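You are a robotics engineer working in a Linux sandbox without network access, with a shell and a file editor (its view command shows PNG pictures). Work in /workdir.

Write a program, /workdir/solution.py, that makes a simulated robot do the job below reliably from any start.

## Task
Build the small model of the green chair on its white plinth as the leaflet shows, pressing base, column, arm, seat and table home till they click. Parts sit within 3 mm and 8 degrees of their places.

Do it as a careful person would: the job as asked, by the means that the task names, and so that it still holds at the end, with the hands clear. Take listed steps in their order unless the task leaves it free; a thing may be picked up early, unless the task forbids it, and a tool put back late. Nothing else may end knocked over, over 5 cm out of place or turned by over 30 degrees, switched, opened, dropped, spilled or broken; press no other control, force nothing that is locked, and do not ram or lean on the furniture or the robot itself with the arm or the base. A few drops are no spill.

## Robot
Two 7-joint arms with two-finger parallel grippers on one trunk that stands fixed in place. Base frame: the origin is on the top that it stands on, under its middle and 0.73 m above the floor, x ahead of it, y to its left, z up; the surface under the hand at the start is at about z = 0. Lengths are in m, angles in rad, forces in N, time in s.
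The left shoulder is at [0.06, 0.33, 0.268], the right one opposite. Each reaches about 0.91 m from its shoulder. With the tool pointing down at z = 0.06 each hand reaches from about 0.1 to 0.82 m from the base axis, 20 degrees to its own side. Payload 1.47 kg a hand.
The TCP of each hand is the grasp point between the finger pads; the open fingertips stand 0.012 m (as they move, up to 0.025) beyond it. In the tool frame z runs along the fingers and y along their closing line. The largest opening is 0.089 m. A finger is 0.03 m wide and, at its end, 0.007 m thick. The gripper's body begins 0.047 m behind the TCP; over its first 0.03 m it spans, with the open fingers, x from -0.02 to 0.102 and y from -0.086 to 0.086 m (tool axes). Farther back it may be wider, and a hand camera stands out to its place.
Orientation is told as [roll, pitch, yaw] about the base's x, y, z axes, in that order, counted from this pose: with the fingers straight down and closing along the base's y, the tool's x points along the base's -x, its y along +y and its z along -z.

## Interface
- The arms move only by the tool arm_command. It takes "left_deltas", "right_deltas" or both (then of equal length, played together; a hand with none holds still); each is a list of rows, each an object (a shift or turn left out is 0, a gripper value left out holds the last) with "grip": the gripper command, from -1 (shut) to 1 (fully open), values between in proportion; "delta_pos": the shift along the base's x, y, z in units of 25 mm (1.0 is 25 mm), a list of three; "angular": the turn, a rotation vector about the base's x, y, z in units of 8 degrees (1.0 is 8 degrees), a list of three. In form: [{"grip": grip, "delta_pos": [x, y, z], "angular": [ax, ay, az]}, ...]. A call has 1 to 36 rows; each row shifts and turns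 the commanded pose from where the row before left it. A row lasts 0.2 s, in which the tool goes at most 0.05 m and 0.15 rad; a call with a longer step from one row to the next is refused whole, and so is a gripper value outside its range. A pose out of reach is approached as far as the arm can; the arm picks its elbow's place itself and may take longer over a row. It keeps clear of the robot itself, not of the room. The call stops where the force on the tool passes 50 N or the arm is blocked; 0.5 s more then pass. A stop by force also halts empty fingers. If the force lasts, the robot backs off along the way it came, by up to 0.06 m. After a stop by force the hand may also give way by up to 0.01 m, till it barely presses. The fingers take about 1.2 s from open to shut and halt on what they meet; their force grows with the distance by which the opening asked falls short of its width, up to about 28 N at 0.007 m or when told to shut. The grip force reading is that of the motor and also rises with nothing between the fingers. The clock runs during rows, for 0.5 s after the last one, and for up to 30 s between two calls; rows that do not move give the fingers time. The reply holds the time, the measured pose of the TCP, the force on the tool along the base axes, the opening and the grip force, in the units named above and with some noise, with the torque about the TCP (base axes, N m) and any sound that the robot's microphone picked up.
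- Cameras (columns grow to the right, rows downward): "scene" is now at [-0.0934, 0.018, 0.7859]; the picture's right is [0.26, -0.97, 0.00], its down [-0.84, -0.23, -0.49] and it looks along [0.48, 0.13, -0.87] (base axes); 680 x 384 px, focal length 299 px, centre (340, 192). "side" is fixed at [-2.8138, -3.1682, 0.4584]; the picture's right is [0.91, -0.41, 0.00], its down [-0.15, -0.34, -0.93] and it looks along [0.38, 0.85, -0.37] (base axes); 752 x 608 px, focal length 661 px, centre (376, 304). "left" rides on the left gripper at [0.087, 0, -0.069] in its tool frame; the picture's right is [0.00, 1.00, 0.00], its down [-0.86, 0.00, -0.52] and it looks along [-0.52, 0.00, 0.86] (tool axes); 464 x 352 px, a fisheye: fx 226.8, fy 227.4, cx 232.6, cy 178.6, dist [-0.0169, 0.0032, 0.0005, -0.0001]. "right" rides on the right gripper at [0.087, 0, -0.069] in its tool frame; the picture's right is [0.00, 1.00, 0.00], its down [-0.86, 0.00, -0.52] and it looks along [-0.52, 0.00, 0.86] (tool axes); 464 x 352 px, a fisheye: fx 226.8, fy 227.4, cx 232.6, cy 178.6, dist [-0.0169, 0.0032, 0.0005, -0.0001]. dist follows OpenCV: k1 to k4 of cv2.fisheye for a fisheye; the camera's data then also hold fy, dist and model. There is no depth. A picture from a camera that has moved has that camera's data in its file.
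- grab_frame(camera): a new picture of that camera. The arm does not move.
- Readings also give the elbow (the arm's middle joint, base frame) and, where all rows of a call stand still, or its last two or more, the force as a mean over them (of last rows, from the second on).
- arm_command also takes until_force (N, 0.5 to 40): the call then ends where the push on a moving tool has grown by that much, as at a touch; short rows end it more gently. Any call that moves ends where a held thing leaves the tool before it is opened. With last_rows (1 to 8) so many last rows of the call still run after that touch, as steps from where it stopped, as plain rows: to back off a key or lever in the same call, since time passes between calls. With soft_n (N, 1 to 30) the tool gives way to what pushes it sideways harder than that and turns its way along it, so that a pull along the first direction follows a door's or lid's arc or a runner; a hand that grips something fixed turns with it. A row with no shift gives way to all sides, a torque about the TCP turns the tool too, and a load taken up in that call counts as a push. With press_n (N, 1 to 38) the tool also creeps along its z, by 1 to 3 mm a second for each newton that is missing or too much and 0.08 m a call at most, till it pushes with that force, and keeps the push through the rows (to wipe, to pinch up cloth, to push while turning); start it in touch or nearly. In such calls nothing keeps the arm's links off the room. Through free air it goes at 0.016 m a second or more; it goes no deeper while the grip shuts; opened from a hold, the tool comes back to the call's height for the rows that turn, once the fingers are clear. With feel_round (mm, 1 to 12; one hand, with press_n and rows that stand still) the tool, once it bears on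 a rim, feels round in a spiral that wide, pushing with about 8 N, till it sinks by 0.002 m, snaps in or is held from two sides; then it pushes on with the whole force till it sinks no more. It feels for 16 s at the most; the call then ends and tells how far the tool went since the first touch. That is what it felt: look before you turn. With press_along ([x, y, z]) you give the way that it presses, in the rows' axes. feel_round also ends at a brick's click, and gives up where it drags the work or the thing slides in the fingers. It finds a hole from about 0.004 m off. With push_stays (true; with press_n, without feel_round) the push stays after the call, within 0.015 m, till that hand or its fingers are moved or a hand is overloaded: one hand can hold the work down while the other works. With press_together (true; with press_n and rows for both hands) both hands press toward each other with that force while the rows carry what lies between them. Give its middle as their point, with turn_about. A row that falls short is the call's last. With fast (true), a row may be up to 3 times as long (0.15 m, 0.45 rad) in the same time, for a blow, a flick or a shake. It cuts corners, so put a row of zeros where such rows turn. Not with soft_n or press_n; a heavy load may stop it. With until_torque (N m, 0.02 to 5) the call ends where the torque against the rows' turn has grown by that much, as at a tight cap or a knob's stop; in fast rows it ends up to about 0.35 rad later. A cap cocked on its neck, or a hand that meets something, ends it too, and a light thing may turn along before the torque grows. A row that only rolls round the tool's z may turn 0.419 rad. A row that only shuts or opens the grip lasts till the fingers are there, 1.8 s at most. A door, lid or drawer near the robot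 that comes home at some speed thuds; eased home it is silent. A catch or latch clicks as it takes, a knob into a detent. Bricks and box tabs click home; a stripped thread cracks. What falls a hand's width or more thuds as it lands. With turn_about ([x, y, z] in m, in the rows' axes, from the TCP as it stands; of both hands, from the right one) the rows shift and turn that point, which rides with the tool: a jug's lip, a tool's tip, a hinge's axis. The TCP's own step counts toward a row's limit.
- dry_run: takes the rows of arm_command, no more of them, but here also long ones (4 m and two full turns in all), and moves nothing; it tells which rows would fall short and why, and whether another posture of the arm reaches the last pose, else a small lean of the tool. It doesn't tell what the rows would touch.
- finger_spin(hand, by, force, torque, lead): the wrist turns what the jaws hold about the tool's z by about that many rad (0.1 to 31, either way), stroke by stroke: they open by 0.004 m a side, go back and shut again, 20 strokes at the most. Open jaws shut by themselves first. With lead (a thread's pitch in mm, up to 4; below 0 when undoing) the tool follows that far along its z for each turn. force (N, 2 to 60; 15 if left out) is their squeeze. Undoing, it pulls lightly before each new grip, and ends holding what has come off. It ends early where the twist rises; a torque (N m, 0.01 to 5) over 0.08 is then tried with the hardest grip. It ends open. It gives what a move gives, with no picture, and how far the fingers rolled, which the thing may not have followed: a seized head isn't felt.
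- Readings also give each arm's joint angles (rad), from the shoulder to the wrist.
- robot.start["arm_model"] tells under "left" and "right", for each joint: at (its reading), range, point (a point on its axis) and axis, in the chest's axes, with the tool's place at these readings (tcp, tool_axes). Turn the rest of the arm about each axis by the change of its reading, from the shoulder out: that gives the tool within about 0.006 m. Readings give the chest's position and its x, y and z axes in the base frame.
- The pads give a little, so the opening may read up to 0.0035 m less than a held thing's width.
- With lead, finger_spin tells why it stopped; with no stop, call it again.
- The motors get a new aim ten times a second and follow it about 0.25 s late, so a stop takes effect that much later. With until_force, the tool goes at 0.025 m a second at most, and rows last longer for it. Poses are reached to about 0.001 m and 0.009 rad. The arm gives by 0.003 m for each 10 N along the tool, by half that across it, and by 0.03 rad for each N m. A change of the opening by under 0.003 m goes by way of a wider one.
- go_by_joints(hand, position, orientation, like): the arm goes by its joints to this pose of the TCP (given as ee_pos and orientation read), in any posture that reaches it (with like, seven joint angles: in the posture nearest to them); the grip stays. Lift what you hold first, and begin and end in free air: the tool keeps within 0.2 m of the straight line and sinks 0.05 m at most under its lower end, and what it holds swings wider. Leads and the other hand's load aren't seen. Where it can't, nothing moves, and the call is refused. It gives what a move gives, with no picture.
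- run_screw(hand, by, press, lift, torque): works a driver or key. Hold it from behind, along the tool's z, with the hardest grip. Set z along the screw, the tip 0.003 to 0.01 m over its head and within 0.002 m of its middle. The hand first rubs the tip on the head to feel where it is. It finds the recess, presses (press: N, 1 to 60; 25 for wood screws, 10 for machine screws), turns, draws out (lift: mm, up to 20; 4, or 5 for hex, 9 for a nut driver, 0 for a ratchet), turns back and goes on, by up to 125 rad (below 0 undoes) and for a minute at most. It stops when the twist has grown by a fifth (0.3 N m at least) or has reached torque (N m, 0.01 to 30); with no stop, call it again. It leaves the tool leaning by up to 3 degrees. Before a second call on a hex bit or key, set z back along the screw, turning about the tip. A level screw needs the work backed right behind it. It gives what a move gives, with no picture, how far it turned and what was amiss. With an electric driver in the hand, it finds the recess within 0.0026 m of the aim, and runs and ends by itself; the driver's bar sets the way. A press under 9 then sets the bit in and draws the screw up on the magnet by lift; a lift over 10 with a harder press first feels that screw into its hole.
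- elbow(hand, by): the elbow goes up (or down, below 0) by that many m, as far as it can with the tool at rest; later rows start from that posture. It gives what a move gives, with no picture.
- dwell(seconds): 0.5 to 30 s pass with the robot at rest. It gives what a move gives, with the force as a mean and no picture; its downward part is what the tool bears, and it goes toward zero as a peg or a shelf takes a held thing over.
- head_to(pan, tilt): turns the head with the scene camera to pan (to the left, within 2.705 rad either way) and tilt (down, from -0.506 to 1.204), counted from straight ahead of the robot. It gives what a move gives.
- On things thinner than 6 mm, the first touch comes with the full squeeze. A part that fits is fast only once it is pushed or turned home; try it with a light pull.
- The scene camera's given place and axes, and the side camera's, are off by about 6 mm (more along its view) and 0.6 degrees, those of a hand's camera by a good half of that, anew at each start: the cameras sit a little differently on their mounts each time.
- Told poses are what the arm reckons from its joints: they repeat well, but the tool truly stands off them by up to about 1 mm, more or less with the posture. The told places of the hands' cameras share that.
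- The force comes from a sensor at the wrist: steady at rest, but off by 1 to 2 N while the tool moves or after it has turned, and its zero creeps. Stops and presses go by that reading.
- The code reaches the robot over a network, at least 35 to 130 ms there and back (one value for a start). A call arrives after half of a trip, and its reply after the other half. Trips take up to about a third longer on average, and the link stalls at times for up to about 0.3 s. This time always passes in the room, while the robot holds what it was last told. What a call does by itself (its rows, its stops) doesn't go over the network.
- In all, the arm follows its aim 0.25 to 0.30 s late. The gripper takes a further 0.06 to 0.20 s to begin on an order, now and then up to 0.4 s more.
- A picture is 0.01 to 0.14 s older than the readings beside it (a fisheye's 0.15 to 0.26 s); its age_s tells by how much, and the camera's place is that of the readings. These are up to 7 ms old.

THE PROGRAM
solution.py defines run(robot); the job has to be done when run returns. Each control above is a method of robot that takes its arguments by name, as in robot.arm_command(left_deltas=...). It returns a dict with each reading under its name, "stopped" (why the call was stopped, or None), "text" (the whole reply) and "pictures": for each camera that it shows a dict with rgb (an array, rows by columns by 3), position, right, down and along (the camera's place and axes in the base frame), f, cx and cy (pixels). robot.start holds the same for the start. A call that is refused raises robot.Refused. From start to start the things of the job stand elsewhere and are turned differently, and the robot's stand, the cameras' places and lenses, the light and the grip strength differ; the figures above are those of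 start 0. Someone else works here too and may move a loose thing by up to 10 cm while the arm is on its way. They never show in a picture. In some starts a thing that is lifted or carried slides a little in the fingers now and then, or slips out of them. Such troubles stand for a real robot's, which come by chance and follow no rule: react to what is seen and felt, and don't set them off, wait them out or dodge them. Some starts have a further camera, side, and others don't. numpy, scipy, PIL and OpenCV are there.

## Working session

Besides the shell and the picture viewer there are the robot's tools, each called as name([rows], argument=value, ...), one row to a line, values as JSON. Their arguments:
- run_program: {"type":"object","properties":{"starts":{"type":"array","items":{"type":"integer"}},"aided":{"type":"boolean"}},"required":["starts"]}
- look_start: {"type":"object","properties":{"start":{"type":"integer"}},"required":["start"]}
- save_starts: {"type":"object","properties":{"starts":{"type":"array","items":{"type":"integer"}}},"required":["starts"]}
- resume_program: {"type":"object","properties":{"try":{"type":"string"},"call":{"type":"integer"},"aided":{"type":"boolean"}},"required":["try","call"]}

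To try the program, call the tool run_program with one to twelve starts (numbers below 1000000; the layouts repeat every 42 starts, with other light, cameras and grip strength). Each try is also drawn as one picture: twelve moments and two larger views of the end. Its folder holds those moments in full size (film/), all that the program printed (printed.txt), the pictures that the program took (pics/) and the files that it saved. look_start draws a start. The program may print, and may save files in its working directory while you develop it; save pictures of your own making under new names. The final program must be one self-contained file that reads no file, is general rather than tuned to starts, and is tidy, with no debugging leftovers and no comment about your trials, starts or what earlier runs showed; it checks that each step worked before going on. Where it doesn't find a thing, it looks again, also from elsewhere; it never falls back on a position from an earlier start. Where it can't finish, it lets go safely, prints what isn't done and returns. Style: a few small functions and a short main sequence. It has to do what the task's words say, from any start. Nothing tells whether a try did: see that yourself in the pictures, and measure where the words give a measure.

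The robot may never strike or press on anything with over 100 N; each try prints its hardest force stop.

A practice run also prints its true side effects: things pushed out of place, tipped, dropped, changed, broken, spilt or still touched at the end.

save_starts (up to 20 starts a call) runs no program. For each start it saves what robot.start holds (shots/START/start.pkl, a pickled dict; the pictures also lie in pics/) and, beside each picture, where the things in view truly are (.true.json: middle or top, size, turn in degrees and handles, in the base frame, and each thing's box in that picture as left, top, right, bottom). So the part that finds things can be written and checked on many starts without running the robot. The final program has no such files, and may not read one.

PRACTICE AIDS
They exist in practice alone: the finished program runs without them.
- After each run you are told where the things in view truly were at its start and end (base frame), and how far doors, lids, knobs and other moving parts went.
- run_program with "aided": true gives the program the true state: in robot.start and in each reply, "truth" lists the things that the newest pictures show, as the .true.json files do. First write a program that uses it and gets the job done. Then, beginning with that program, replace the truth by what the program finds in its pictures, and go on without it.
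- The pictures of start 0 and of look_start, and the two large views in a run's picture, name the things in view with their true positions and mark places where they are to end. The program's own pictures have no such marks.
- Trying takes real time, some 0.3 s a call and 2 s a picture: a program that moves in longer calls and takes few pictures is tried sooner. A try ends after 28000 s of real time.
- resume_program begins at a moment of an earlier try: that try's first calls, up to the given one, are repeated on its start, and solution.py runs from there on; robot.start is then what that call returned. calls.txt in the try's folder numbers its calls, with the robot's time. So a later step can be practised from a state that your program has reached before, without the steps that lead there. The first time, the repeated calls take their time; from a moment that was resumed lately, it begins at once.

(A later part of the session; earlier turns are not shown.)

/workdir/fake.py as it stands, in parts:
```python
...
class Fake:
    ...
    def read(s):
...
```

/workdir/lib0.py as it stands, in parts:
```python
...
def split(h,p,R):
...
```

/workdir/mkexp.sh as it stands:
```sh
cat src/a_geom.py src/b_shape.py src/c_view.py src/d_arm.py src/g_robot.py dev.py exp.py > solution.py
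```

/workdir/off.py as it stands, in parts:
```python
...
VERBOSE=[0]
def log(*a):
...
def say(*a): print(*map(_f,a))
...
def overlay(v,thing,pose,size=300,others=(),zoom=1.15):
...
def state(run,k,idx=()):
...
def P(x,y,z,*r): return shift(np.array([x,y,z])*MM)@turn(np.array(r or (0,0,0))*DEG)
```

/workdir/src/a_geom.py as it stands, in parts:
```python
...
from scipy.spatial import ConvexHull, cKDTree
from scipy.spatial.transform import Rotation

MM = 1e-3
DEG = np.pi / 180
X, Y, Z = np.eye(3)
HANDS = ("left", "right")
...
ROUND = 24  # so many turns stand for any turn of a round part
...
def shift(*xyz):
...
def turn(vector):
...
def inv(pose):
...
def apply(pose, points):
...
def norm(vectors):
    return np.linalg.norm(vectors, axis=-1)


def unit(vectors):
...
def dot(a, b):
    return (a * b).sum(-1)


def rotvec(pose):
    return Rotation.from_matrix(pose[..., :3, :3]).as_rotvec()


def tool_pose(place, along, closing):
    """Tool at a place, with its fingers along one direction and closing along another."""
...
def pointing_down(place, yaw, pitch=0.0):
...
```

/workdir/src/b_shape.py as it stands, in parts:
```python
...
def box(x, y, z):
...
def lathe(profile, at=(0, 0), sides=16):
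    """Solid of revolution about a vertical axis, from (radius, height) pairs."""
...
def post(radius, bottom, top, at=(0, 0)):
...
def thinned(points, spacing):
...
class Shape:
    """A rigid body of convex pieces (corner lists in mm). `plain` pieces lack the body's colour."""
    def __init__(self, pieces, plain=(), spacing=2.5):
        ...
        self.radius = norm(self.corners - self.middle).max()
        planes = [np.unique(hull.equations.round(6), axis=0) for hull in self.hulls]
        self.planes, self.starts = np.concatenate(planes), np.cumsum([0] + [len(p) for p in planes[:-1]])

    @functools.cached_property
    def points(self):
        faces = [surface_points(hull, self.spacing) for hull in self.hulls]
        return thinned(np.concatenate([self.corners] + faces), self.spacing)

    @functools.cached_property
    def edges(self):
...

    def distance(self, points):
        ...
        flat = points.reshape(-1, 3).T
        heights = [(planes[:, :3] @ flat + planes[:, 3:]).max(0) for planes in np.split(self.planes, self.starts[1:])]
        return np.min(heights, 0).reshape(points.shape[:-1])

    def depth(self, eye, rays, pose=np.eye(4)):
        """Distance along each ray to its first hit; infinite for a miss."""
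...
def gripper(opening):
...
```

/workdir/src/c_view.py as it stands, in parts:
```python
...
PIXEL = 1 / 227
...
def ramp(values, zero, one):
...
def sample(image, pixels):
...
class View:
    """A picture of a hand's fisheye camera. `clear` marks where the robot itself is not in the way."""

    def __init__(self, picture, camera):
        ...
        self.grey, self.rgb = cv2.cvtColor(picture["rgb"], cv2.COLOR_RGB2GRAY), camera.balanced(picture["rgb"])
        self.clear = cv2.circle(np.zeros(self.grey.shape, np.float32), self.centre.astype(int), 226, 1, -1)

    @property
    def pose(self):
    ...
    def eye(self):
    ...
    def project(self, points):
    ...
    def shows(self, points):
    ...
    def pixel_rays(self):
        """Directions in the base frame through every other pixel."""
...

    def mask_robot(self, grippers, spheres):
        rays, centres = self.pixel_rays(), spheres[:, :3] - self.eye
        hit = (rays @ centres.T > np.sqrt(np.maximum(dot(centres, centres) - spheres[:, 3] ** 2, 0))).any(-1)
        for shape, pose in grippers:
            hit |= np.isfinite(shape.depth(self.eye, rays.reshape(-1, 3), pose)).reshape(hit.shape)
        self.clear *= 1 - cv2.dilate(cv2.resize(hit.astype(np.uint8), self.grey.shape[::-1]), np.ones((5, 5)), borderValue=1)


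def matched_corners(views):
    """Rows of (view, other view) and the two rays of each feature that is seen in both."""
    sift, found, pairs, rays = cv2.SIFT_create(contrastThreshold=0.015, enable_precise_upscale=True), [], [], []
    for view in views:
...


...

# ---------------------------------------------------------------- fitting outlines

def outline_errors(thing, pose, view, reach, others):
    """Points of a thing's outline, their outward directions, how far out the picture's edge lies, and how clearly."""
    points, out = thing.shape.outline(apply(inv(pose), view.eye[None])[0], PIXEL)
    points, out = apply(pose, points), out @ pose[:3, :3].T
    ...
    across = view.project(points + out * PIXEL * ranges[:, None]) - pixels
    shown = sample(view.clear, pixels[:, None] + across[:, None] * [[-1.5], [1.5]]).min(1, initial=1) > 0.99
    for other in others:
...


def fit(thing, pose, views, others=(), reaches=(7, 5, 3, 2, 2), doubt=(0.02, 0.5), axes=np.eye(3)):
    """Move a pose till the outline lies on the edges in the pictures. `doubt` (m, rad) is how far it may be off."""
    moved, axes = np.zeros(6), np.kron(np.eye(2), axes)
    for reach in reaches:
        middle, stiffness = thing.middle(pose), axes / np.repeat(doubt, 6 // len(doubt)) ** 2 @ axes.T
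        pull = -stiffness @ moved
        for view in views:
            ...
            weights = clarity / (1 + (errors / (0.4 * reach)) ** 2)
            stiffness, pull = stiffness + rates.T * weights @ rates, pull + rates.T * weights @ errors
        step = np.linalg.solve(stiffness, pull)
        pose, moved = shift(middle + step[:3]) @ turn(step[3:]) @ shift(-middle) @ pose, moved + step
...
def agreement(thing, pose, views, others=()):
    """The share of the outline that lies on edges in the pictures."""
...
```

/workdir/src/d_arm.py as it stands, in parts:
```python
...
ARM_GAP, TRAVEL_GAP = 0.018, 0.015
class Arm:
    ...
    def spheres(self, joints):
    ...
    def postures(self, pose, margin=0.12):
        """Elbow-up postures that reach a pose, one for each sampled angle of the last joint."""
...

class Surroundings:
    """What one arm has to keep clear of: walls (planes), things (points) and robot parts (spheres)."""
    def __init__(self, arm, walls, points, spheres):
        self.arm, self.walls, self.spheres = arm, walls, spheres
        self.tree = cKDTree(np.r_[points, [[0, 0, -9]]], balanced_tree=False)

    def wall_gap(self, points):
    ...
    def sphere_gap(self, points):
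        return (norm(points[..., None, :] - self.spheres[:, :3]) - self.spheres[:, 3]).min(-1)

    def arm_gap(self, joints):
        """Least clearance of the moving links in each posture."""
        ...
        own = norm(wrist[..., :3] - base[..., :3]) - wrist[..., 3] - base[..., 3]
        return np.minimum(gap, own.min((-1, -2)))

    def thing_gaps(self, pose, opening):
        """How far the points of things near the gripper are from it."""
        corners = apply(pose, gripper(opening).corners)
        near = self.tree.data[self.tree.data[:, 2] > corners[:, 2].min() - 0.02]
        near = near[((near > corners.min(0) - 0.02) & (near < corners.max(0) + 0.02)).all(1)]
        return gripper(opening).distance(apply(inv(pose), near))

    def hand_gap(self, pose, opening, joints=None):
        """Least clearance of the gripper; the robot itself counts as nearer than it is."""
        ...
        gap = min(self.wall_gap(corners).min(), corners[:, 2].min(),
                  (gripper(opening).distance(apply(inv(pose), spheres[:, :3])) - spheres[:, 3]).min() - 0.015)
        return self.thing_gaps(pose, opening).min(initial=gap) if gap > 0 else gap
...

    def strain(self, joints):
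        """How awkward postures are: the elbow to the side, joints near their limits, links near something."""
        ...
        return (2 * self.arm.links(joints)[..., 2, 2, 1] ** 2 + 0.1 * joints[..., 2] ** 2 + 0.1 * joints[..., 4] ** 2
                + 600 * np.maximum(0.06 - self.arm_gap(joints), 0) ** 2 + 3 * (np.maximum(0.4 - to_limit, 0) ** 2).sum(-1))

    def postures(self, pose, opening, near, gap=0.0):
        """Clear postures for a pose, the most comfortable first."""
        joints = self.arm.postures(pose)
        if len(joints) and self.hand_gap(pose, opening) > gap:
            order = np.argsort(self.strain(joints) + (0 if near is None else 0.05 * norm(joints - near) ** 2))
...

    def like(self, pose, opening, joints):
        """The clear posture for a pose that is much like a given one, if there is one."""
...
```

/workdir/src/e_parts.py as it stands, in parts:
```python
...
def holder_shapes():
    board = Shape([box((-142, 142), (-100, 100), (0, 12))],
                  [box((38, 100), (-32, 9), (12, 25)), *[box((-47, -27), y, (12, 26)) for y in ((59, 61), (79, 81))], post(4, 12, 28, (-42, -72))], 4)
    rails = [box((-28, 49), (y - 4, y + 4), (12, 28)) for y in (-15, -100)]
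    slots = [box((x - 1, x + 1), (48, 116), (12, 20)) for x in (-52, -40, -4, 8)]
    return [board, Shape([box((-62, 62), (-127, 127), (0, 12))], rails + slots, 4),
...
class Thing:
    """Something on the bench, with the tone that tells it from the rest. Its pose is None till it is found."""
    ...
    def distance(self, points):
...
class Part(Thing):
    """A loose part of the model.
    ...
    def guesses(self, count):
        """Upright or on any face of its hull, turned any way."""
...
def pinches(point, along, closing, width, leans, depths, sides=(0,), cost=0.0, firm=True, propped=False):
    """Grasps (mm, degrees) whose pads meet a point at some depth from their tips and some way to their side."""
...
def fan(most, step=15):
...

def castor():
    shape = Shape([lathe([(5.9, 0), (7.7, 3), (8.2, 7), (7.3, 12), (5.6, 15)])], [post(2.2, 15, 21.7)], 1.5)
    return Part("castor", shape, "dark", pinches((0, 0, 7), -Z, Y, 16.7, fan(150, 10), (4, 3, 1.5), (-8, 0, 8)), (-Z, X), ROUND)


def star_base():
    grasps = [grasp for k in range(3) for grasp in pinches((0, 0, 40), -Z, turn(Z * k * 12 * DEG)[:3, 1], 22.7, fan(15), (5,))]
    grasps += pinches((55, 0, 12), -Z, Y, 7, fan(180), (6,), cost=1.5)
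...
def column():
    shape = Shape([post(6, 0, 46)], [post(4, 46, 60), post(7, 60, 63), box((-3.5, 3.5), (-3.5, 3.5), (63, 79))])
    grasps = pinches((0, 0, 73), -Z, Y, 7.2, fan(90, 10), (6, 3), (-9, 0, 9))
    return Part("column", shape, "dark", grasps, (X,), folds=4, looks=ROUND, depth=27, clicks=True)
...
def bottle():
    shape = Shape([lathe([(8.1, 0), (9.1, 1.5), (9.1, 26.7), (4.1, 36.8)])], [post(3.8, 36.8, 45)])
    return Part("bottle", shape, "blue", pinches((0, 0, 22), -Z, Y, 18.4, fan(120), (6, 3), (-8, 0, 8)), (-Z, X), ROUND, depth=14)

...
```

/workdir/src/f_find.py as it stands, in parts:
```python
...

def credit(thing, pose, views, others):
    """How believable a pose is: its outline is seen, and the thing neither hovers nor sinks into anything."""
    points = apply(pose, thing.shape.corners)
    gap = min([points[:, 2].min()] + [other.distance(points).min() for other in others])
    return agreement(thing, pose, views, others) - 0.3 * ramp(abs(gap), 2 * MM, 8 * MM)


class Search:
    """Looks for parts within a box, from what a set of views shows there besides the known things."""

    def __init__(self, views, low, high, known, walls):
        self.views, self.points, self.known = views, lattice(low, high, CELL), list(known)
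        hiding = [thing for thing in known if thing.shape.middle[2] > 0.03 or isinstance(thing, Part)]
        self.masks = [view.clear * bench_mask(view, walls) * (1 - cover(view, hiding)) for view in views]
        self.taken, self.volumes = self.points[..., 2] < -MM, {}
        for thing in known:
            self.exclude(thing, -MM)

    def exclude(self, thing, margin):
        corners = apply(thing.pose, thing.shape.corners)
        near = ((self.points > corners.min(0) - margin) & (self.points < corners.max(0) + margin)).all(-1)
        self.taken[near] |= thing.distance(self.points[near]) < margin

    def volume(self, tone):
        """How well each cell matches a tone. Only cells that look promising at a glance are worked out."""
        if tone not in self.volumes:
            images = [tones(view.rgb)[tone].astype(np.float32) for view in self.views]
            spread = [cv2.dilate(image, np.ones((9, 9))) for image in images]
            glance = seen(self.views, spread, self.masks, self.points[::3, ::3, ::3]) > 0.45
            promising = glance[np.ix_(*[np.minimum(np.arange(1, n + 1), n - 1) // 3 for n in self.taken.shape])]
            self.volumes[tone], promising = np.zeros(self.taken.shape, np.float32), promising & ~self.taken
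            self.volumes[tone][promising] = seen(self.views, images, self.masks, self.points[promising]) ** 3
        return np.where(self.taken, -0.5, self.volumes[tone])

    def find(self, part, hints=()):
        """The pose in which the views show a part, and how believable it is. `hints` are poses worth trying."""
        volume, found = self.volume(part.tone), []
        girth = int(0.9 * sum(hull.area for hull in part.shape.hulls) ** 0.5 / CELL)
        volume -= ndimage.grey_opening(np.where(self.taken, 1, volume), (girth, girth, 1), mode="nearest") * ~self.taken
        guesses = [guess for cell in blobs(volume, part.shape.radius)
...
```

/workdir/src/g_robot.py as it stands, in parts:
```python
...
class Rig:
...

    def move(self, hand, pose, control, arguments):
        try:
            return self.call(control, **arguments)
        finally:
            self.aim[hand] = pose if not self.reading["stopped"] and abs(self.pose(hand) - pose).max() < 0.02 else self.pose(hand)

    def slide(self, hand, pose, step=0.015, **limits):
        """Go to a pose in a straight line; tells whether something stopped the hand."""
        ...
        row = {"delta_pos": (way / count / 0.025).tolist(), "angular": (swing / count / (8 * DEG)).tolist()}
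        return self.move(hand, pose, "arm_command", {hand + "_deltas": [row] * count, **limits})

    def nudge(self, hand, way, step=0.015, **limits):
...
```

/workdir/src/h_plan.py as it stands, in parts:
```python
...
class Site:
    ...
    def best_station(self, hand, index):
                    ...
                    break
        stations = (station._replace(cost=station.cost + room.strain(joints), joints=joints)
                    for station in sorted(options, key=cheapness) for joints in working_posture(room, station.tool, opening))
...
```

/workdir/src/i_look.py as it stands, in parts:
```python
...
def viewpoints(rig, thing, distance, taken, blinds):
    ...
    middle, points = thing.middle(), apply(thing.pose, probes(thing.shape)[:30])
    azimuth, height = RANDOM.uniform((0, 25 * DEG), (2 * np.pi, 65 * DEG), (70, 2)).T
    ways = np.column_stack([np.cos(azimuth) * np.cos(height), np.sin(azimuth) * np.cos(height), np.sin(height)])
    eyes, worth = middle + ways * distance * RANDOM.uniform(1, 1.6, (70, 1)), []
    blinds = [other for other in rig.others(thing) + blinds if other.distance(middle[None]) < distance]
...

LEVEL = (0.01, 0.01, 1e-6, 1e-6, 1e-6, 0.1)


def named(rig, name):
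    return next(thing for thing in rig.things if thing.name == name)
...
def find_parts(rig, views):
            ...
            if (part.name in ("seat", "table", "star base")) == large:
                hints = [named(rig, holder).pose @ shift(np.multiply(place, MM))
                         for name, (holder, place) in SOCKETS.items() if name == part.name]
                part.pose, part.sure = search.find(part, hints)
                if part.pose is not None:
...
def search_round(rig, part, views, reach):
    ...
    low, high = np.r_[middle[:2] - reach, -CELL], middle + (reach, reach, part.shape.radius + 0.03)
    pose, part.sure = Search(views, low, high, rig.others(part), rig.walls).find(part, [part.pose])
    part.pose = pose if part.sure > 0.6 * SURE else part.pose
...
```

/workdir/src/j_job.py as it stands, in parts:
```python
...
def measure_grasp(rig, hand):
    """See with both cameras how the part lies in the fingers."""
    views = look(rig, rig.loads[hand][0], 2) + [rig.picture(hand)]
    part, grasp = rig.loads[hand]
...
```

resume_program(try="027_start0", call=265)

```text
start 0: the program ran to its end; ended at 558 s after 39 calls; force stops 0; side effects: none; picture: runs/032_start0/film.png
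truly, at the start (base frame, m): model castor middle [0.177, 0.325, 0.011], turned -102.0 degrees; model castor middle [0.279, 0.225, 0.011], turned 33.0 degrees; model castor middle [0.163, -0.056, 0.011], turned -21.0 degrees; model castor middle [0.239, 0.105, 0.024], turned 111.0 degrees; model castor middle [0.157, 0.253, 0.011], turned -165.0 degrees; model tablet middle [0.276, -0.086, 0.03], turned -90.0 degrees; model bottle middle [0.224, 0.179, 0.035], turned -9.0 degrees; model sign middle [0.228, -0.086, 0.027], turned -90.0 degrees; model star base middle [0.439, -0.164, 0.022], turned -93.0 degrees; model column middle [0.34, 0.443, 0.051], turned -91.0 degrees; model swing arm middle [0.128, 0.104, 0.043], turned -117.0 degrees; model seat middle [0.445, 0.361, 0.077], turned -91.0 degrees; model table middle [0.272, -0.216, 0.027], turned -90.0 degrees; leaflet middle [0.635, 0.104, 0.133], turned -90.0 degrees; model parts board middle [0.377, 0.372, 0.014], turned -91.0 degrees; castor strip middle [0.239, 0.104, 0.007], turned -90.0 degrees
truly, at the end (base frame, m): model castor middle [0.163, -0.056, 0.011], turned -21.0 degrees; model castor middle [0.239, 0.105, 0.024], turned 111.0 degrees; model castor middle [0.156, 0.25, 0.011], turned -164.0 degrees; model tablet middle [0.273, -0.086, 0.03], turned -89.0 degrees; model bottle middle [0.224, 0.179, 0.035], turned -9.0 degrees; model sign middle [0.31, 0.104, 0.031], turned 91.0 degrees; model star base middle [0.439, -0.164, 0.022], turned -93.0 degrees; model column middle [0.34, 0.443, 0.051], turned -91.0 degrees; model swing arm middle [0.128, 0.104, 0.043], turned -117.0 degrees; model seat middle [0.445, 0.361, 0.077], turned -91.0 degrees; model table middle [0.27, -0.216,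 0.027], turned -89.0 degrees; lamp post middle [0.434, -0.401, 0.097], turned -90.0 degrees
hand [0.06, 0.33, 0.108, 0.05] 0.022119482964002554
arm 5 [0.21, 0.24, 0.303, 0.045] [0.075, 0.246, 0.268, 0.052] 0.04273512414648156
hand [0.06, 0.33, 0.108, 0.05] 0.018353478390040853
arm 5 [0.204, 0.241, 0.309, 0.045] [0.075, 0.246, 0.268, 0.052] 0.038329535987615515
(0, -0.03, 0) 2B:81
(0, -0.06, 0) 2the arm woul:11
(0, -0.12, 0) ok
(0, 0.03, 0) 2B:111
(0, 0, 0.03) 2B:91
(0, 0, 0.06) 2B:91
left -0.2 ['3the arm woul:149', '3the arm woul:149', '3the arm woul:159']
left -0.1 ['ok', 'ok', 'ok']
left 0 ['3B:119', '3B:105', '3B:84']
left 0.1 ['3B:45', '3B:25', '3B:9']
left 0.2 ['3B:184', '3joint 2, 4 a:161', 'ok']
right -0.2 ['3B:186', '3joint 2, 4 a:161', 'ok']
right -0.1 ['3B:45', '3B:25', '3B:9']
right 0 ['3B:119', '3B:105', '3B:84']
right 0.1 ['ok', 'ok', 'ok']
right 0.2 ['3the arm woul:153', '3the arm woul:155', '3the arm woul:164']
```

```bash
cd /workdir
python - <<'E'
p='src/c_view.py'; s=open(p).read()
s=s.replace('''            stiffness, pull = stiffness + rates.T * weights @ rates, pull + rates.T * weights @ errors
''','''            own, sight = rates.T * weights @ rates, unit(middle - view.eye)
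            play = np.linalg.inv(np.eye(3) * (0.5 * MM) ** 2 + np.outer(sight, sight) * (6 * MM) ** 2)
            share = np.eye(6) - own[:, :3] @ np.linalg.solve(own[:3, :3] + play, np.eye(3, 6))
            stiffness, pull = stiffness + share @ own, pull + share @ (rates.T * weights @ errors)
''').replace('''how far it may be off."""
    moved''','''how far it may be off.

    Each picture's own place is taken to be a little off too, most of all along its line of sight.
    """
    moved''')
open(p,'w').write(s)
p='src/e_parts.py'; s=open(p).read()
s=s.replace("*[box((-47, -27), y, (12, 26)) for y in ((59, 61), (79, 81))], post","box((-47, -27), (60, 80), (12, 26)), post")
s=s.replace("[box((x - 1, x + 1), (48, 116), (12, 20)) for x in (-52, -40, -4, 8)]","[box((x - 7, x + 7), (47, 117), (12, 20)) for x in (-46, 2)]")
open(p,'w').write(s)
p='src/d_arm.py'; s=open(p).read()
s=s.replace("- spheres[:, 3]).min() - 0.015)","- spheres[:, 3]).min() - 0.028)").replace("own.min((-1, -2)))","own.min((-1, -2)) - 0.005)")
open(p,'w').write(s)
E
cat > tmp/a.py <<'E'
import sys; sys.path.insert(0,'/workdir')
from off import *
rig,V=state('027_start0',0,[48,49,50,51,52,53,54,55,56,57,58,59,60,61])
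res=[]
for zc,c,r in itertools.product((8,9,10,11),(5,6,7,8),(7.7,8,8.3)):
    sh=Shape([lathe([(r*np.cos(a*DEG),zc+c*np.sin(a*DEG)) for a in range(-60,90,20)])],[post(6,0,6),post(2.2,15,21.7)],1.5); t=Thing('c',sh,'dark')
    vs=[V[i] for i in range(52,62)]; q=fit(t,P(155,248,0),vs,doubt=(.01,.01,1e-6,1e-6,1e-6,1e-6)); e=np.concatenate([outline_errors(t,q,v,2,[])[2] for v in vs])
    res.append((np.abs(e).mean(),zc,c,r,len(e),q,t))
res.sort(key=lambda r:r[0])
for r in res[:6]: say(*r[:6])
q,t=res[0][5:]
sheet([overlay(V[i],t,q,240,zoom=1.5) for i in range(52,62)],'tmp/s.png',5)
E
python tmp/a.py
```

```text
0.4741 9 8 8 223 <[156.2, 249.5, -0.0] [0.0, -0.0, -0.0]>
0.5183 9 8 8.3 229 <[156.1, 249.6, -0.0] [0.0, -0.0, -0.0]>
0.5851 9 7 8.3 226 <[156.0, 249.5, 0.0] [0.0, 0.0, -0.0]>
0.593 9 8 7.7 213 <[156.1, 249.5, -0.0] [-0.0, -0.0, -0.0]>
0.6142 9 7 8 220 <[156.0, 249.5, 0.0] [0.0, 0.0, 0.0]>
0.6179 8 8 8 224 <[155.8, 249.5, 0.0] [0.0, -0.0, 0.0]>
```

View /workdir/tmp/s.png

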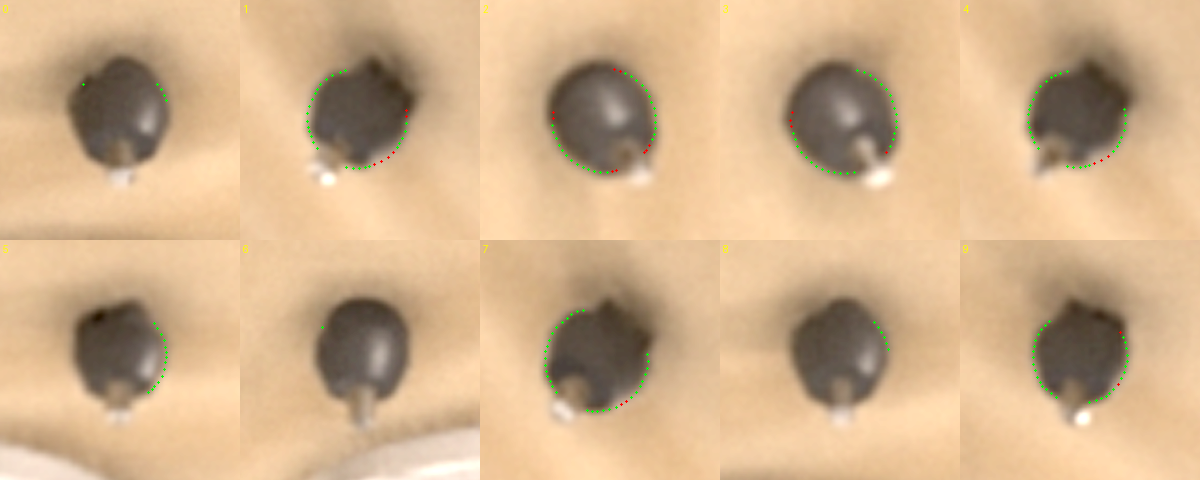

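```bash
cd /workdir && cat > tmp/a.py <<'E'
import sys; sys.path.insert(0,'/workdir')
from off import *
rig,V=state('027_start0',0,[28,29,30,37,38,39,42,43,46,47])
ims=[]
def face(v,T,L,H):
    s=np.sign(apply(inv(T),v.eye[None])[0,0]); g=np.stack(np.meshgrid([2*s],np.arange(-33,33,.25)*s,np.arange(38,-3,-.25),indexing='ij'),-1)[0].transpose(1,0,2)*MM
    im=sample(v.raw,v.project(apply(T,g))); return Image.fromarray((255*(im/im.max())**.7).astype(np.uint8)),s
L=[]
for i in (28,29,30,37,38,39):
    im,s=face(V[i],P(276-3*(i>30),-86,12),53,35); ims.append(im); L.append(s)
for i,T in ((28,P(228,-86,12)),(29,P(228,-86,12))):
    im,s=face(V[i],T,60,30); ims.append(im); L.append(s)
sheet(ims,'tmp/s.png',4,labels=L)
E
python tmp/a.py
```

```text
(no output)
```

View /workdir/tmp/s.png

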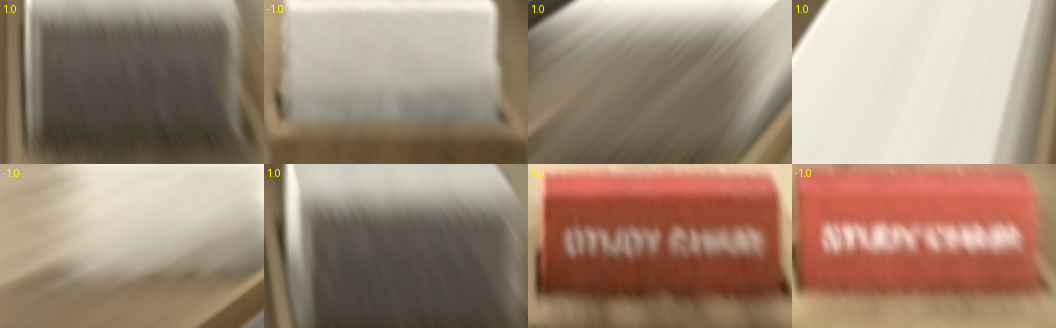

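```bash
cd /workdir && python - <<'E'
p='src/c_view.py'; s=open(p).read()
s=s.replace('''"""A picture of a hand's fisheye camera. `clear` marks where the robot itself is not in the way."""''','''"""A picture of a hand's fisheye camera. `clear` marks where it shows nothing of the robot; `free` is how far."""''')
s=s.replace('''226, 1, -1)
''','''226, 1, -1)
        self.free = 9 * self.clear
''')
a=s.index('    def mask_robot('); b=s.index('def matched_corners')
s=s[:a]+'''    def mask_robot(self, grippers, spheres):
        rays, centres = self.pixel_rays(), spheres[:, :3] - self.eye
        rims = np.sqrt(np.maximum(dot(centres, centres) - spheres[:, 3] ** 2, 0)).astype(np.float32)
        free = np.where(rays @ centres.T > rims, rims, 9).min(-1)
        for shape, pose in grippers:
            free *= np.isinf(shape.depth(self.eye, rays.reshape(-1, 3), pose)).reshape(free.shape)
        self.free = self.clear * cv2.erode(free.repeat(2, 0).repeat(2, 1), np.ones((3, 3)), borderValue=0)
        self.clear = (self.free == 9).astype(np.float32)


'''+s[b:]
s=s.replace("shown = sample(view.clear, pixels[:, None] + across[:, None] * [[-1.5], [1.5]]).min(1, initial=1) > 0.99","shown = sample(view.free, pixels[:, None] + across[:, None] * [[-2], [2]]).min(1, initial=9) > ranges")
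open(p,'w').write(s)

p='src/e_parts.py'; s=open(p).read()
a=s.index('def castor()'); b=s.index('def star_base')
s=s[:a]+'''def castor():
    hood = lathe([(4.5, 1.2)] + [(8 * np.cos(angle * DEG), 9 + 8 * np.sin(angle * DEG)) for angle in range(-30, 90, 20)])
    grasps = pinches((0, 0, 9), -Z, Y, 16.7, range(0, 160, 10), (5.5, 3, 1), (-8, 0, 8))
    return Part("castor", Shape([hood], [post(2.2, 15, 21.7)], 1.5), "dark", grasps, (-Z, X), ROUND, depth=6)


'''+s[b:]
s=s.replace("7.2, fan(90, 10)","7.2, range(0, 100, 10)").replace("18.4, fan(120)","18.4, range(0, 130, 10)")
open(p,'w').write(s)

p='src/f_find.py'; s=open(p).read()
a=s.index('def credit('); b=s.index('class Search')
s=s[:a]+'''def credit(thing, pose, views, others):
    """How believable a pose is: its outline is seen, and the thing neither hovers nor sinks into the bench."""
    points = apply(pose, thing.shape.corners)
    gap = min([points[:, 2].min()] + [max(other.distance(points).min(), 0) for other in others])
    return agreement(thing, pose, views, others) - 0.3 * ramp(abs(gap), 2 * MM, 8 * MM)


def marked(part, poses, points, views, image):
    """For each pose, the mean of an image (a function of the view) at those points (mm) of a part that it shows."""
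    scores = np.zeros(len(poses))
    for view in views:
        values = sample(image(view), view.project(apply(poses, points * MM)))
        for k, eye in enumerate(apply(inv(poses), view.eye[None])[:, 0]):
            scores[k] += np.mean(values[k] * (part.shape.depth(eye, unit(points * MM - eye)) > norm(points * MM - eye) - 3 * MM))
    return scores / len(views)


def right_way_round(part, pose, views):
    """Tell poses of one outline apart, by a castor's bright stem, the sign's lettering or the tablet's dark screen."""
    def specks(view):
        size = int(8 * MM / PIXEL / norm(view.eye - pose[:3, 3])) | 1
        return cv2.morphologyEx(view.rgb[..., 2], cv2.MORPH_TOPHAT, np.ones((size + 2, size + 2))).clip(0, 0.6)

    if part.name == "castor":
        attitudes = [np.eye(4)] + [turn(Z * k * 10 * DEG) @ turn(Y * tilt * DEG) for k in range(36) for tilt in (90, 129)]
        poses = shift(apply(pose, 9 * MM * Z[None])) @ attitudes @ shift(-9 * MM * Z)
        scores = marked(part, poses, box([0], [0], (19, 20.5, 21.5)), views, specks)
    elif part.name in ("sign", "tablet"):
        poses = pose @ shift(part.shape.middle) @ [turn(axis * np.pi) for axis in (0 * X, X, Y, Z)] @ shift(-part.shape.middle)
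        marks = ((-1.8, 1.8), specks) if part.name == "sign" else ([2], lambda view: (0.7 - view.rgb[..., 2]).clip(-0.3, 0.3))
        scores = marked(part, poses, box(marks[0], range(-18, 19, 3), [19]), views, marks[1]) + poses[:, 2, 2].round()
    else:
        lying = part.looks == ROUND and pose[2, 2] < 0.9
        return tool_pose(pose[:3, 3], pose[:3, 2], np.cross(Z, pose[:3, 2])) if lying else pose
    log("  marks", scores[0], scores[1:].max(), np.arccos(poses[1 + scores[1:].argmax(), 2, 2]) / DEG)
    return poses[np.argmax(scores + 0.04 * poses[:, 2, 2])]


'''+s[b:]
a=s.index('    def find(self, part')
s=s[:a]+'''    def guesses(self, part):
        """Rows of (score, pose, doubt): in its holder's socket, where it was before, and where its tone is seen."""
        volume = self.volume(part.tone)
        girth = int(0.9 * sum(hull.area for hull in part.shape.hulls) ** 0.5 / CELL)
        volume -= ndimage.grey_opening(np.where(self.taken, 1, volume), (girth, girth, 1), mode="nearest") * ~self.taken
        found = sorted([(*guess, FREE) for cell in blobs(volume, part.shape.radius)
                        for guess in likely_poses(part, volume, cell, self.points[tuple(cell)])], key=lambda row: -row[0])
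        best, (holder, socket) = found[0][0] if found else 0, SOCKETS.get(part.name, (None, None))
        return ([(best + 0.15, thing.pose @ shift(np.multiply(socket, MM)), LEVEL) for thing in self.known if thing.name == holder]
                + [(best, part.pose, FREE)] * (part.pose is not None) + found[:8])

    def find(self, part):
        """The pose in which the views show a part, and how believable it is."""
        found = []
        for score, guess, doubt in self.guesses(part):
            middle = part.middle(guess)
            views = sorted(self.views, key=lambda view: norm(middle - view.eye) / (view.shows(middle) + 0.1))[:6]
            reach = (0.005 + 0.2 * part.shape.radius) / PIXEL / norm(middle - views[0].eye)
            pose = fit(part, guess, views, self.known, np.geomspace(max(reach, 3), 2, 6).round(), doubt)
            found.append((score, credit(part, pose, views, self.known), pose, views))
        log(part.name, *[x for f in sorted(found, key=lambda f: -f[0] - f[1])[:2] for x in f[:3]])
        _, sure, pose, views = max(found, key=lambda row: row[0] + row[1], default=(0, 0, None, None))
        return right_way_round(part, pose, views) if found else None, sure
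'''
open(p,'w').write(s)
p='src/c_view.py'; s=open(p).read()
s=s.replace('''# ---------------------------------------------------------------- fitting outlines
''','''# ---------------------------------------------------------------- fitting outlines

FREE, LEVEL = (0.02, 0.5), (0.01, 0.01, 1e-6, 1e-6, 1e-6, 0.02)

''').replace("doubt=(0.02, 0.5), axes","doubt=FREE, axes")
open(p,'w').write(s)
p='src/i_look.py'; s=open(p).read()
s=s.replace('''LEVEL = (0.01, 0.01, 1e-6, 1e-6, 1e-6, 0.1)


''','')
s=s.replace('''                hints = [named(rig, holder).pose @ shift(np.multiply(place, MM))
                         for name, (holder, place) in SOCKETS.items() if name == part.name]
''','').replace("search.find(part, hints)","search.find(part)").replace(".find(part, [part.pose])",".find(part)")
s=s.replace("(0, 25 * DEG), (2 * np.pi, 65 * DEG)","(0, 15 * DEG), (2 * np.pi, 55 * DEG)").replace("uniform(1, 1.6, (70, 1))","uniform(1, 2, (70, 1))")
open(p,'w').write(s)
p='src/j_job.py'; s=open(p).read()
s=s.replace("views = look(rig, rig.loads[hand][0], 2) + [rig.picture(hand)]","views = look(rig, rig.loads[hand][0], 2, taken=[rig.picture(hand)])")
open(p,'w').write(s)
p='src/g_robot.py'; s=open(p).read()
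a=s.index('    def move('); b=s.index('    def slide(')
s=s[:a]+'''    def move(self, hand, pose, control, arguments):
        try:
            return self.call(control, **arguments)
        finally:
            self.aim[hand] = self.pose(hand) if self.reading["stopped"] or distance(self.pose(hand), pose) > 3 * MM else pose

'''+s[b:]
s=s.replace('''        return self.move(hand, pose, "arm_command", {hand + "_deltas": [row] * count, **limits})''','''        self.move(hand, pose, "arm_command", {hand + "_deltas": [row] * count, **limits})
        return self.aim[hand] is not pose''')
open(p,'w').write(s)
p='src/a_geom.py'; s=open(p).read()
s=s.replace('''def rotvec(pose):''','''def distance(pose, other):
    return norm((pose - other)[:3, 3])


def rotvec(pose):''')
open(p,'w').write(s)
E
cat > tmp/a.py <<'E'
import sys; sys.path.insert(0,'/workdir')
from off import *
import cProfile,pstats
VERBOSE[0]=1
rig,V=state('027_start0',0,list(range(28,31))+list(range(48,62)))
sg=named(rig,'sign'); search_round(rig,sg,[V[i] for i in (28,29,30)],.02)
sg=named(rig,'tablet'); search_round(rig,sg,[V[i] for i in (28,29,30)],.02); say(sg.pose)
c=min((t for t in rig.things if t.name=='castor'),key=lambda t:norm(t.middle()-(.155,.25,0)))
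for k in (48,52,55,58): t=time.time(); search_round(rig,c,[V[i] for i in range(k,k+3)],.02); say(c.pose,time.time()-t)
c.target=rig.things[0].pose@P(80,0,16)
cProfile.run('m=plan(rig,c)','tmp/prof'); pstats.Stats('tmp/prof').sort_stats('cumtime').print_stats(14)
m=m[0]; say(m.cost,m.hand,m.grasp.pose,m.take.tool,m.leave.drop)
E
python tmp/a.py | cut -c1-170 | grep -v '^$'
```

```text
sign 0.6934 0.8554 <[228.3, -85.4, 12.0] [-0.0, -0.0, 0.0]> 0.5434 0.8584 <[228.5, -85.4, 12.3] [-0.2, -0.3, -0.1]>
  marks 1.207 1.207 0
tablet 0.8668 0.8141 <[276.3, -85.5, 12.0] [-0.0, -0.0, -0.2]> 0.7168 0.8418 <[276.4, -85.5, 12.4] [-0.1, -0.3, -0.2]>
  marks 1.169 0.9 0
<[276.3, -85.5, 12.0] [-0.0, -0.0, -0.2]>
castor 0.5553 0.8777 <[158.0, 250.8, 0.1] [-11.3, 7.2, 98.7]> 0.5553 0.8725 <[158.2, 250.2, 0.2] [-14.4, -6.2, -11.0]>
  marks 0.1791 0.01586 90
<[157.5, 252.5, -0.1] [0.0, 0.0, 0.0]> 0.4128
castor 0.5722 0.8392 <[156.0, 248.0, -0.3] [-9.9, 1.5, 7.2]> 0.5617 0.8313 <[155.8, 248.0, -0.2] [-10.5, 2.5, 5.5]>
  marks 0.2034 0.01537 90
<[156.1, 249.6, -0.4] [0.0, 0.0, 0.0]> 0.619
castor 0.5549 0.8747 <[157.4, 249.0, -0.0] [-4.1, -8.5, -5.0]> 0.5549 0.8624 <[155.4, 248.9, -0.1] [0.6, 7.7, 97.0]>
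  marks 0.1727 0.02935 90
<[156.1, 249.7, -0.1] [0.0, 0.0, 0.0]> 0.6322
castor 0.5454 0.8492 <[156.5, 247.8, -0.1] [-11.0, -2.0, 10.4]> 0.5398 0.8537 <[155.6, 248.9, -0.3] [-1.0, 4.7, 94.1]>
  marks 0.161 0.02621 90
<[156.0, 249.5, -0.3] [0.0, 0.0, 0.0]> 0.7509
Wed Dec 23 03:50:39 2026    tmp/prof
         2758410 function calls (2752993 primitive calls) in 29.251 seconds
   Ordered by: cumulative time
   List reduced from 203 to 14 due to restriction <14>
   ncalls  tottime  percall  cumtime  percall filename:lineno(function)
        1    0.000    0.000   29.253   29.253 {built-in method builtins.exec}
        1    0.000    0.000   29.253   29.253 <string>:1(<module>)
        1    0.000    0.000   29.253   29.253 /workdir/src/h_plan.py:89(plan)
        1    0.000    0.000   29.067   29.067 /workdir/src/h_plan.py:72(best_move)
   5418/1    0.006    0.000   29.067   29.067 {built-in method builtins.min}
        4    0.002    0.000   29.067    7.267 /workdir/src/h_plan.py:62(moves)
      109    0.064    0.001   29.065    0.267 /workdir/src/h_plan.py:34(best_station)
     4707    8.966    0.002   15.545    0.003 /workdir/src/d_arm.py:114(thing_gaps)
      133    0.005    0.000   13.698    0.103 /workdir/src/h_plan.py:44(<genexpr>)
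     1291    0.009    0.000   13.672    0.011 /workdir/src/h_plan.py:53(working_posture)
     5308    0.081    0.000   12.715    0.002 /workdir/src/d_arm.py:121(hand_gap)
     1364    0.024    0.000   12.616    0.009 /workdir/src/d_arm.py:140(postures)
      625    7.182    0.011    9.113    0.015 /workdir/src/d_arm.py:104(arm_gap)
   194505    5.802    0.000    5.802    0.000 {method 'reduce' of 'numpy.ufunc' objects}
3.147 left <[12.9, 0.0, 30.2] [-0.0, -130.0, -0.0]> <[162.4, 238.3, 30.0] [-66.7, -115.6, -31.1]> 0.0022
```

```bash
cd /workdir && python - <<'E'
p='src/d_arm.py'; s=open(p).read()
s=s.replace('''        self.tree = cKDTree(np.r_[points, [[0, 0, -9]]], balanced_tree=False)
''','''        self.points, self.tree = points.T.astype(np.float32, order="C"), cKDTree(thinned(points, 7 * MM), compact_nodes=False)
''')
s=s.replace('''        corners = apply(pose, gripper(opening).corners)
        near = self.tree.data[self.tree.data[:, 2] > corners[:, 2].min() - 0.02]
        near = near[((near > corners.min(0) - 0.02) & (near < corners.max(0) + 0.02)).all(1)]
        return gripper(opening).distance(apply(inv(pose), near))
''','''        shape, local = gripper(opening), inv(pose).astype(np.float32)
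        near = local[:3, :3] @ within(self.points, apply(pose, shape.corners)) + local[:3, 3:]
        gaps = [(planes[:, :3] @ within(near, hull.points) + planes[:, 3:]).max(0)
                for hull, planes in zip(shape.hulls, shape.faces)]
        return np.concatenate(gaps)
''')
s=s.replace('''class Surroundings:''','''def within(columns, corners):
    """Those points, given as columns, that are in or near the box round some corners."""
    low, high = np.float32([corners.min(0) - TRAVEL_GAP, corners.max(0) + TRAVEL_GAP])[..., None]
    return columns.compress(((columns > low) & (columns < high)).all(0), 1)


class Surroundings:''')
s=s.replace('''    def strain(self, joints):''','''    def strain(self, joints, gaps):''').replace("0.06 - self.arm_gap(joints), 0)","0.06 - gaps, 0)")
a=s.index('        joints = self.arm.postures(pose)\n'); b=s.index('    def like(')
s=s[:a]+'''        if self.hand_gap(pose, opening) > gap and len(joints := self.arm.postures(pose)):
            gaps = self.arm_gap(joints)
            order = np.argsort(self.strain(joints, gaps) + (0 if near is None else 0.05 * norm(joints - near) ** 2))
            yield from (q for q in joints[order][gaps[order] > ARM_GAP + gap][:24:3] if self.hand_gap(pose, opening, q) > 0)

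'''+s[b:]
s=s.replace("return (norm(points[..., None, :] - self.spheres[:, :3]) - self.spheres[:, 3]).min(-1)","return (cdist(points.reshape(-1, 3), self.spheres[:, :3]) - self.spheres[:, 3]).min(1).reshape(points.shape[:-1])")
open(p,'w').write(s)
p='src/b_shape.py'; s=open(p).read()
s=s.replace('''        planes = [np.unique(hull.equations.round(6), axis=0) for hull in self.hulls]
        self.planes, self.starts = np.concatenate(planes), np.cumsum([0] + [len(p) for p in planes[:-1]])''','''        self.faces = [np.unique(hull.equations.round(6), axis=0) for hull in self.hulls]
        self.planes, self.starts = np.concatenate(self.faces), np.cumsum([0] + [len(planes) for planes in self.faces[:-1]])''').replace("for planes in np.split(self.planes, self.starts[1:])]","for planes in self.faces]")
open(p,'w').write(s)
p='src/a_geom.py'; s=open(p).read()
s=s.replace("from scipy.spatial.transform","from scipy.spatial.distance import cdist\nfrom scipy.spatial.transform")
s=s.replace("    return np.linalg.norm(vectors, axis=-1)","    return np.sqrt(dot(vectors, vectors))").replace("    return (a * b).sum(-1)",'    return np.einsum("...i,...i", a, b)')
open(p,'w').write(s)
p='src/h_plan.py'; s=open(p).read()
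s=s.replace("room.strain(joints)","room.strain(joints, room.arm_gap(joints))")
open(p,'w').write(s)
E
cat > tmp/a.py <<'E'
import sys; sys.path.insert(0,'/workdir')
from off import *
import cProfile,pstats
VERBOSE[0]=1
rig,V=state('027_start0',0,[3])
c=min((t for t in rig.things if t.name=='castor'),key=lambda t:norm(t.middle()-(.155,.25,0))); c.pose=P(156,249.5,0)
c.target=rig.things[0].pose@P(80,0,16)
cProfile.run('m=plan(rig,c)','tmp/prof'); pstats.Stats('tmp/prof').sort_stats('tottime').print_stats(7)
m=m[0]; say(m.cost,m.hand,m.grasp.pose,m.take.tool,m.leave.drop)
say(rig.parked)
for h in HANDS:
  room=rig.surroundings(h,[c],True)
  for yaw in range(0,360,45):
    T=pointing_down((.156,.2495,.028),yaw*DEG); Q=room.arm.postures(T)
    say(h,yaw,room.hand_gap(above(T,.01),.027),len(Q),room.arm_gap(Q).max() if len(Q) else 0,max([room.hand_gap(above(T,.01),.027,q) for q in Q],default=0))
E
OMP_NUM_THREADS=1 python tmp/a.py | cut -c1-170 | grep -v '^$'
```

```text
Wed Dec 23 03:51:06 2026    tmp/prof
         2995698 function calls (2988736 primitive calls) in 7.628 seconds
   Ordered by: internal time
   List reduced from 213 to 7 due to restriction <7>
   ncalls  tottime  percall  cumtime  percall filename:lineno(function)
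    68563    1.107    0.000    2.104    0.000 /workdir/src/d_arm.py:91(within)
     1486    1.082    0.001    2.227    0.001 /workdir/src/d_arm.py:56(postures)
   384367    0.968    0.000    0.968    0.000 {method 'reduce' of 'numpy.ufunc' objects}
     6233    0.431    0.000    2.894    0.000 /workdir/src/d_arm.py:120(thing_gaps)
     6846    0.365    0.000    0.682    0.000 /workdir/src/b_shape.py:68(distance)
    68563    0.340    0.000    0.340    0.000 {method 'compress' of 'numpy.ndarray' objects}
      461    0.288    0.001    0.650    0.001 /workdir/src/d_arm.py:110(arm_gap)
3.127 left <[12.9, 0.0, 30.2] [-0.0, -130.0, -0.0]> <[162.4, 238.4, 30.2] [-66.7, -115.6, -31.1]> 0.0022
{'right': array([-0.11, -0.5 ,  0.  ,  1.75,  0.04,  1.55, -0.1 ]), 'left': array([-0.16, -0.5 ,  0.15,  1.74,  0.08,  1.56,  0.  ])}
left 0 0.0135 0 0 0
left 45 0.0135 0 0 0
left 90 0.0135 0 0 0
left 135 0.0135 0 0 0
left 180 0.0135 0 0 0
left 225 0.0135 0 0 0
left 270 0.0135 0 0 0
left 315 0.0135 0 0 0
right 0 -0.0156 58 -0.03029 -0.0156
right 45 -0.01684 41 -0.03027 -0.01684
right 90 -0.0306 49 -0.03027 -0.0306
right 135 -0.01734 58 -0.03029 -0.01734
right 180 -0.0196 57 -0.03033 -0.0196
right 225 -0.01684 55 -0.03035 -0.01684
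right 270 -0.0306 57 -0.03035 -0.0306
right 315 -0.05978 58 -0.03033 -0.05978
```

```bash
cd /workdir && cat > tmp/a.py <<'E'
import sys; sys.path.insert(0,'/workdir')
from off import *
rig,V=state('027_start0',0,[3])
c=min((t for t in rig.things if t.name=='castor'),key=lambda t:norm(t.middle()-(.155,.25,0))); c.pose=P(156,249.5,0)
c.target=rig.things[0].pose@P(80,0,16)
for q in (rig.parked['left'],None):
  if q is None:
    Q=rig.arms['left'].postures(rig.arms['left'].pose(rig.parked['left'])); print(Q[::3]); rig.parked['left']=Q[np.argmin(abs(Q[:,0]+.9))]
  rooms = {hand: rig.surroundings(hand, [c], other_parked=True) for hand in HANDS}
  S=Site(rooms,c,turns(c.pose,24)); G=Site(rooms,c,turns(c.target,24),tuple(np.arange(5) * 2.2 * MM))
  least=np.array([g.cost for g in c.grasps])+np.min(S.costs,1)+np.min(G.costs,1)
  for k in np.argsort(least)[:24]:
    g=c.grasps[k]; a,b=S.station('right',k),G.station('right',k)
    if a: say(least[k],round(np.arccos(-g.pose[2,2])/DEG),apply(inv(g.pose),np.array([[0,0,.009]]))*1e3,a and a.cost,a and rooms['right'].arm_gap(a.joints),b and b.cost,b and b.drop)
E
OMP_NUM_THREADS=1 python tmp/a.py | cut -c1-170 | grep -v '^$'
```

```text
[[-2.44 -1.27  0.21  1.57  1.5   2.71 -0.97]
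 [-2.29 -1.24  0.3   1.58  1.38  2.57 -0.94]
 [-2.08 -1.17  0.41  1.6   1.22  2.39 -0.88]
 [-1.86 -1.08  0.51  1.62  1.07  2.2  -0.79]
 [-1.64 -0.97  0.57  1.65  0.91  2.03 -0.69]
 [-1.4  -0.85  0.6   1.67  0.75  1.87 -0.57]
 [-1.16 -0.74  0.58  1.69  0.6   1.75 -0.45]
 [-0.9  -0.64  0.51  1.71  0.45  1.66 -0.31]
 [-0.64 -0.57  0.4   1.72  0.3   1.6  -0.19]
 [-0.34 -0.52  0.26  1.73  0.16  1.57 -0.07]
 [-0.07 -0.5   0.1   1.74  0.04  1.55  0.03]
 [ 0.21 -0.49 -0.06  1.74 -0.08  1.56  0.14]
 [ 0.49 -0.51 -0.22  1.73 -0.2   1.57  0.24]
 [ 0.77 -0.55 -0.36  1.72 -0.33  1.61  0.36]
 [ 1.03 -0.62 -0.48  1.71 -0.46  1.67  0.47]
 [ 1.29 -0.7  -0.56  1.69 -0.61  1.76  0.59]
 [ 1.54 -0.81 -0.59  1.67 -0.76  1.88  0.72]
 [ 1.78 -0.93 -0.58  1.65 -0.92  2.03  0.84]
 [ 2.01 -1.04 -0.52  1.62 -1.07  2.21  0.94]
 [ 2.24 -1.14 -0.43  1.6  -1.23  2.4   1.03]
 [ 2.45 -1.21 -0.32  1.58 -1.39  2.59  1.09]]
```

```bash
cd /workdir && cat > tmp/a.py <<'E'
import sys; sys.path.insert(0,'/workdir')
from off import *
rig,V=state('027_start0',0,[3])
c=min((t for t in rig.things if t.name=='castor'),key=lambda t:norm(t.middle()-(.155,.25,0))); c.pose=P(156,249.5,0)
room=rig.surroundings('right',[c],True)
for lean in (20,30):
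 for az in (-90,-60,-30,0,30):
  o=[]
  for flip in (0,np.pi):
    T=shift(.156,.2495,.009)@turn(Z*az*DEG)@turn(Y*(180+lean)*DEG)@shift(0,0,-.0245)@turn(Z*flip); Q=room.arm.postures(T)
    near=min((gripper(.027).distance(apply(inv(T),t.points())).min(),t.name) for t in rig.others(c))
    o+=[room.hand_gap(T,.027),near[1],round(near[0],3),len(Q),room.arm_gap(Q).max() if len(Q) else 0,len(working_posture(room,T,.027)),'|']
  say(lean,az,*o)
E
OMP_NUM_THREADS=1 python tmp/a.py | cut -c1-170 | grep -v '^$'
```

```text
20 -90 -0.0226 bottle 0.028 46 0.009119 0 | -0.0226 bottle 0.028 40 0.009151 0 |
20 -60 -0.02968 castor 0.028 48 0.03791 0 | -0.004729 castor 0.028 37 0.03789 0 |
20 -30 -0.02406 parts board 0.037 55 0.05561 0 | 0.0006022 bottle 0.029 53 0.0556 0 |
20 0 -0.0251 bottle 0.028 56 0.05422 0 | -0.0251 bottle 0.028 56 0.05458 0 |
20 30 -0.01725 castor 0.029 56 0.03718 0 | -0.01725 castor 0.029 57 0.03711 0 |
30 -90 -0.02253 bottle 0.019 1 0.04541 0 | -0.02253 bottle 0.019 1 0.04542 0 |
30 -60 -0.01494 castor 0.029 37 0.07432 0 | -0.01494 bottle 0.017 30 0.07431 0 |
30 -30 -0.01181 bottle 0.028 47 0.09005 0 | -0.01181 bottle 0.014 47 0.09003 0 |
30 0 -0.02578 bottle 0.02 55 0.09294 0 | -0.02578 castor 0.013 55 0.09327 0 |
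30 30 -0.01142 castor 0.025 52 0.06921 0 | -0.01142 parts board 0.02 52 0.06914 0 |
```

```bash
cd /workdir && python - <<'E'
p='src/d_arm.py'; s=open(p).read()
s=s.replace("(gripper(opening).distance(apply(inv(pose), spheres[:, :3])) - spheres[:, 3])","(gripper(opening).tree.query(apply(inv(pose), spheres[:, :3]), distance_upper_bound=0.17)[0] - spheres[:, 3])")
open(p,'w').write(s)
p='src/b_shape.py'; s=open(p).read()
s=s.replace('''    @functools.cached_property
    def edges''','''    @functools.cached_property
    def tree(self):
        return cKDTree(self.points)

    @functools.cached_property
    def edges''')
open(p,'w').write(s)
E
cat >> tmp/a.py <<'E'
for T in (P(165.4,251.2,43.4,161.9,60.7,-41.1),P(159.4,251.7,48.7,161.9,60.7,-41.1)): say('limit pose',room.hand_gap(T,.027))
c.target=rig.things[0].pose@P(80,0,16); t=time.time(); m=plan(rig,c)[0]; say(time.time()-t,m.cost,m.hand,m.grasp.pose,m.take.tool,m.leave.drop)
E
OMP_NUM_THREADS=1 python tmp/a.py | cut -c1-170 | tail -9
```

```text
20 30 0.0002391 castor 0.029 56 0.03718 0 | 0.0002853 castor 0.029 57 0.03711 0 |
30 -90 0.001 bottle 0.019 1 0.04541 1 | 0.001 bottle 0.019 1 0.04542 1 |
30 -60 0.001 castor 0.029 37 0.07432 0 | 0.001 bottle 0.017 30 0.07431 1 |
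30 -30 0.001 bottle 0.028 47 0.09005 0 | 0.001 bottle 0.014 47 0.09003 1 |
30 0 0.001 bottle 0.02 55 0.09294 0 | 0.001 castor 0.013 55 0.09327 1 |
30 30 0.001 castor 0.025 52 0.06921 0 | 0.001 parts board 0.02 52 0.06914 1 |
limit pose 0.004799
limit pose -0.001721
4.57 1.56 right <[8.0, 0.0, 31.1] [-177.3, -0.0, 31.3]> <[160.0, 242.5, 31.1] [-145.6, 84.0, 25.7]> 0
```

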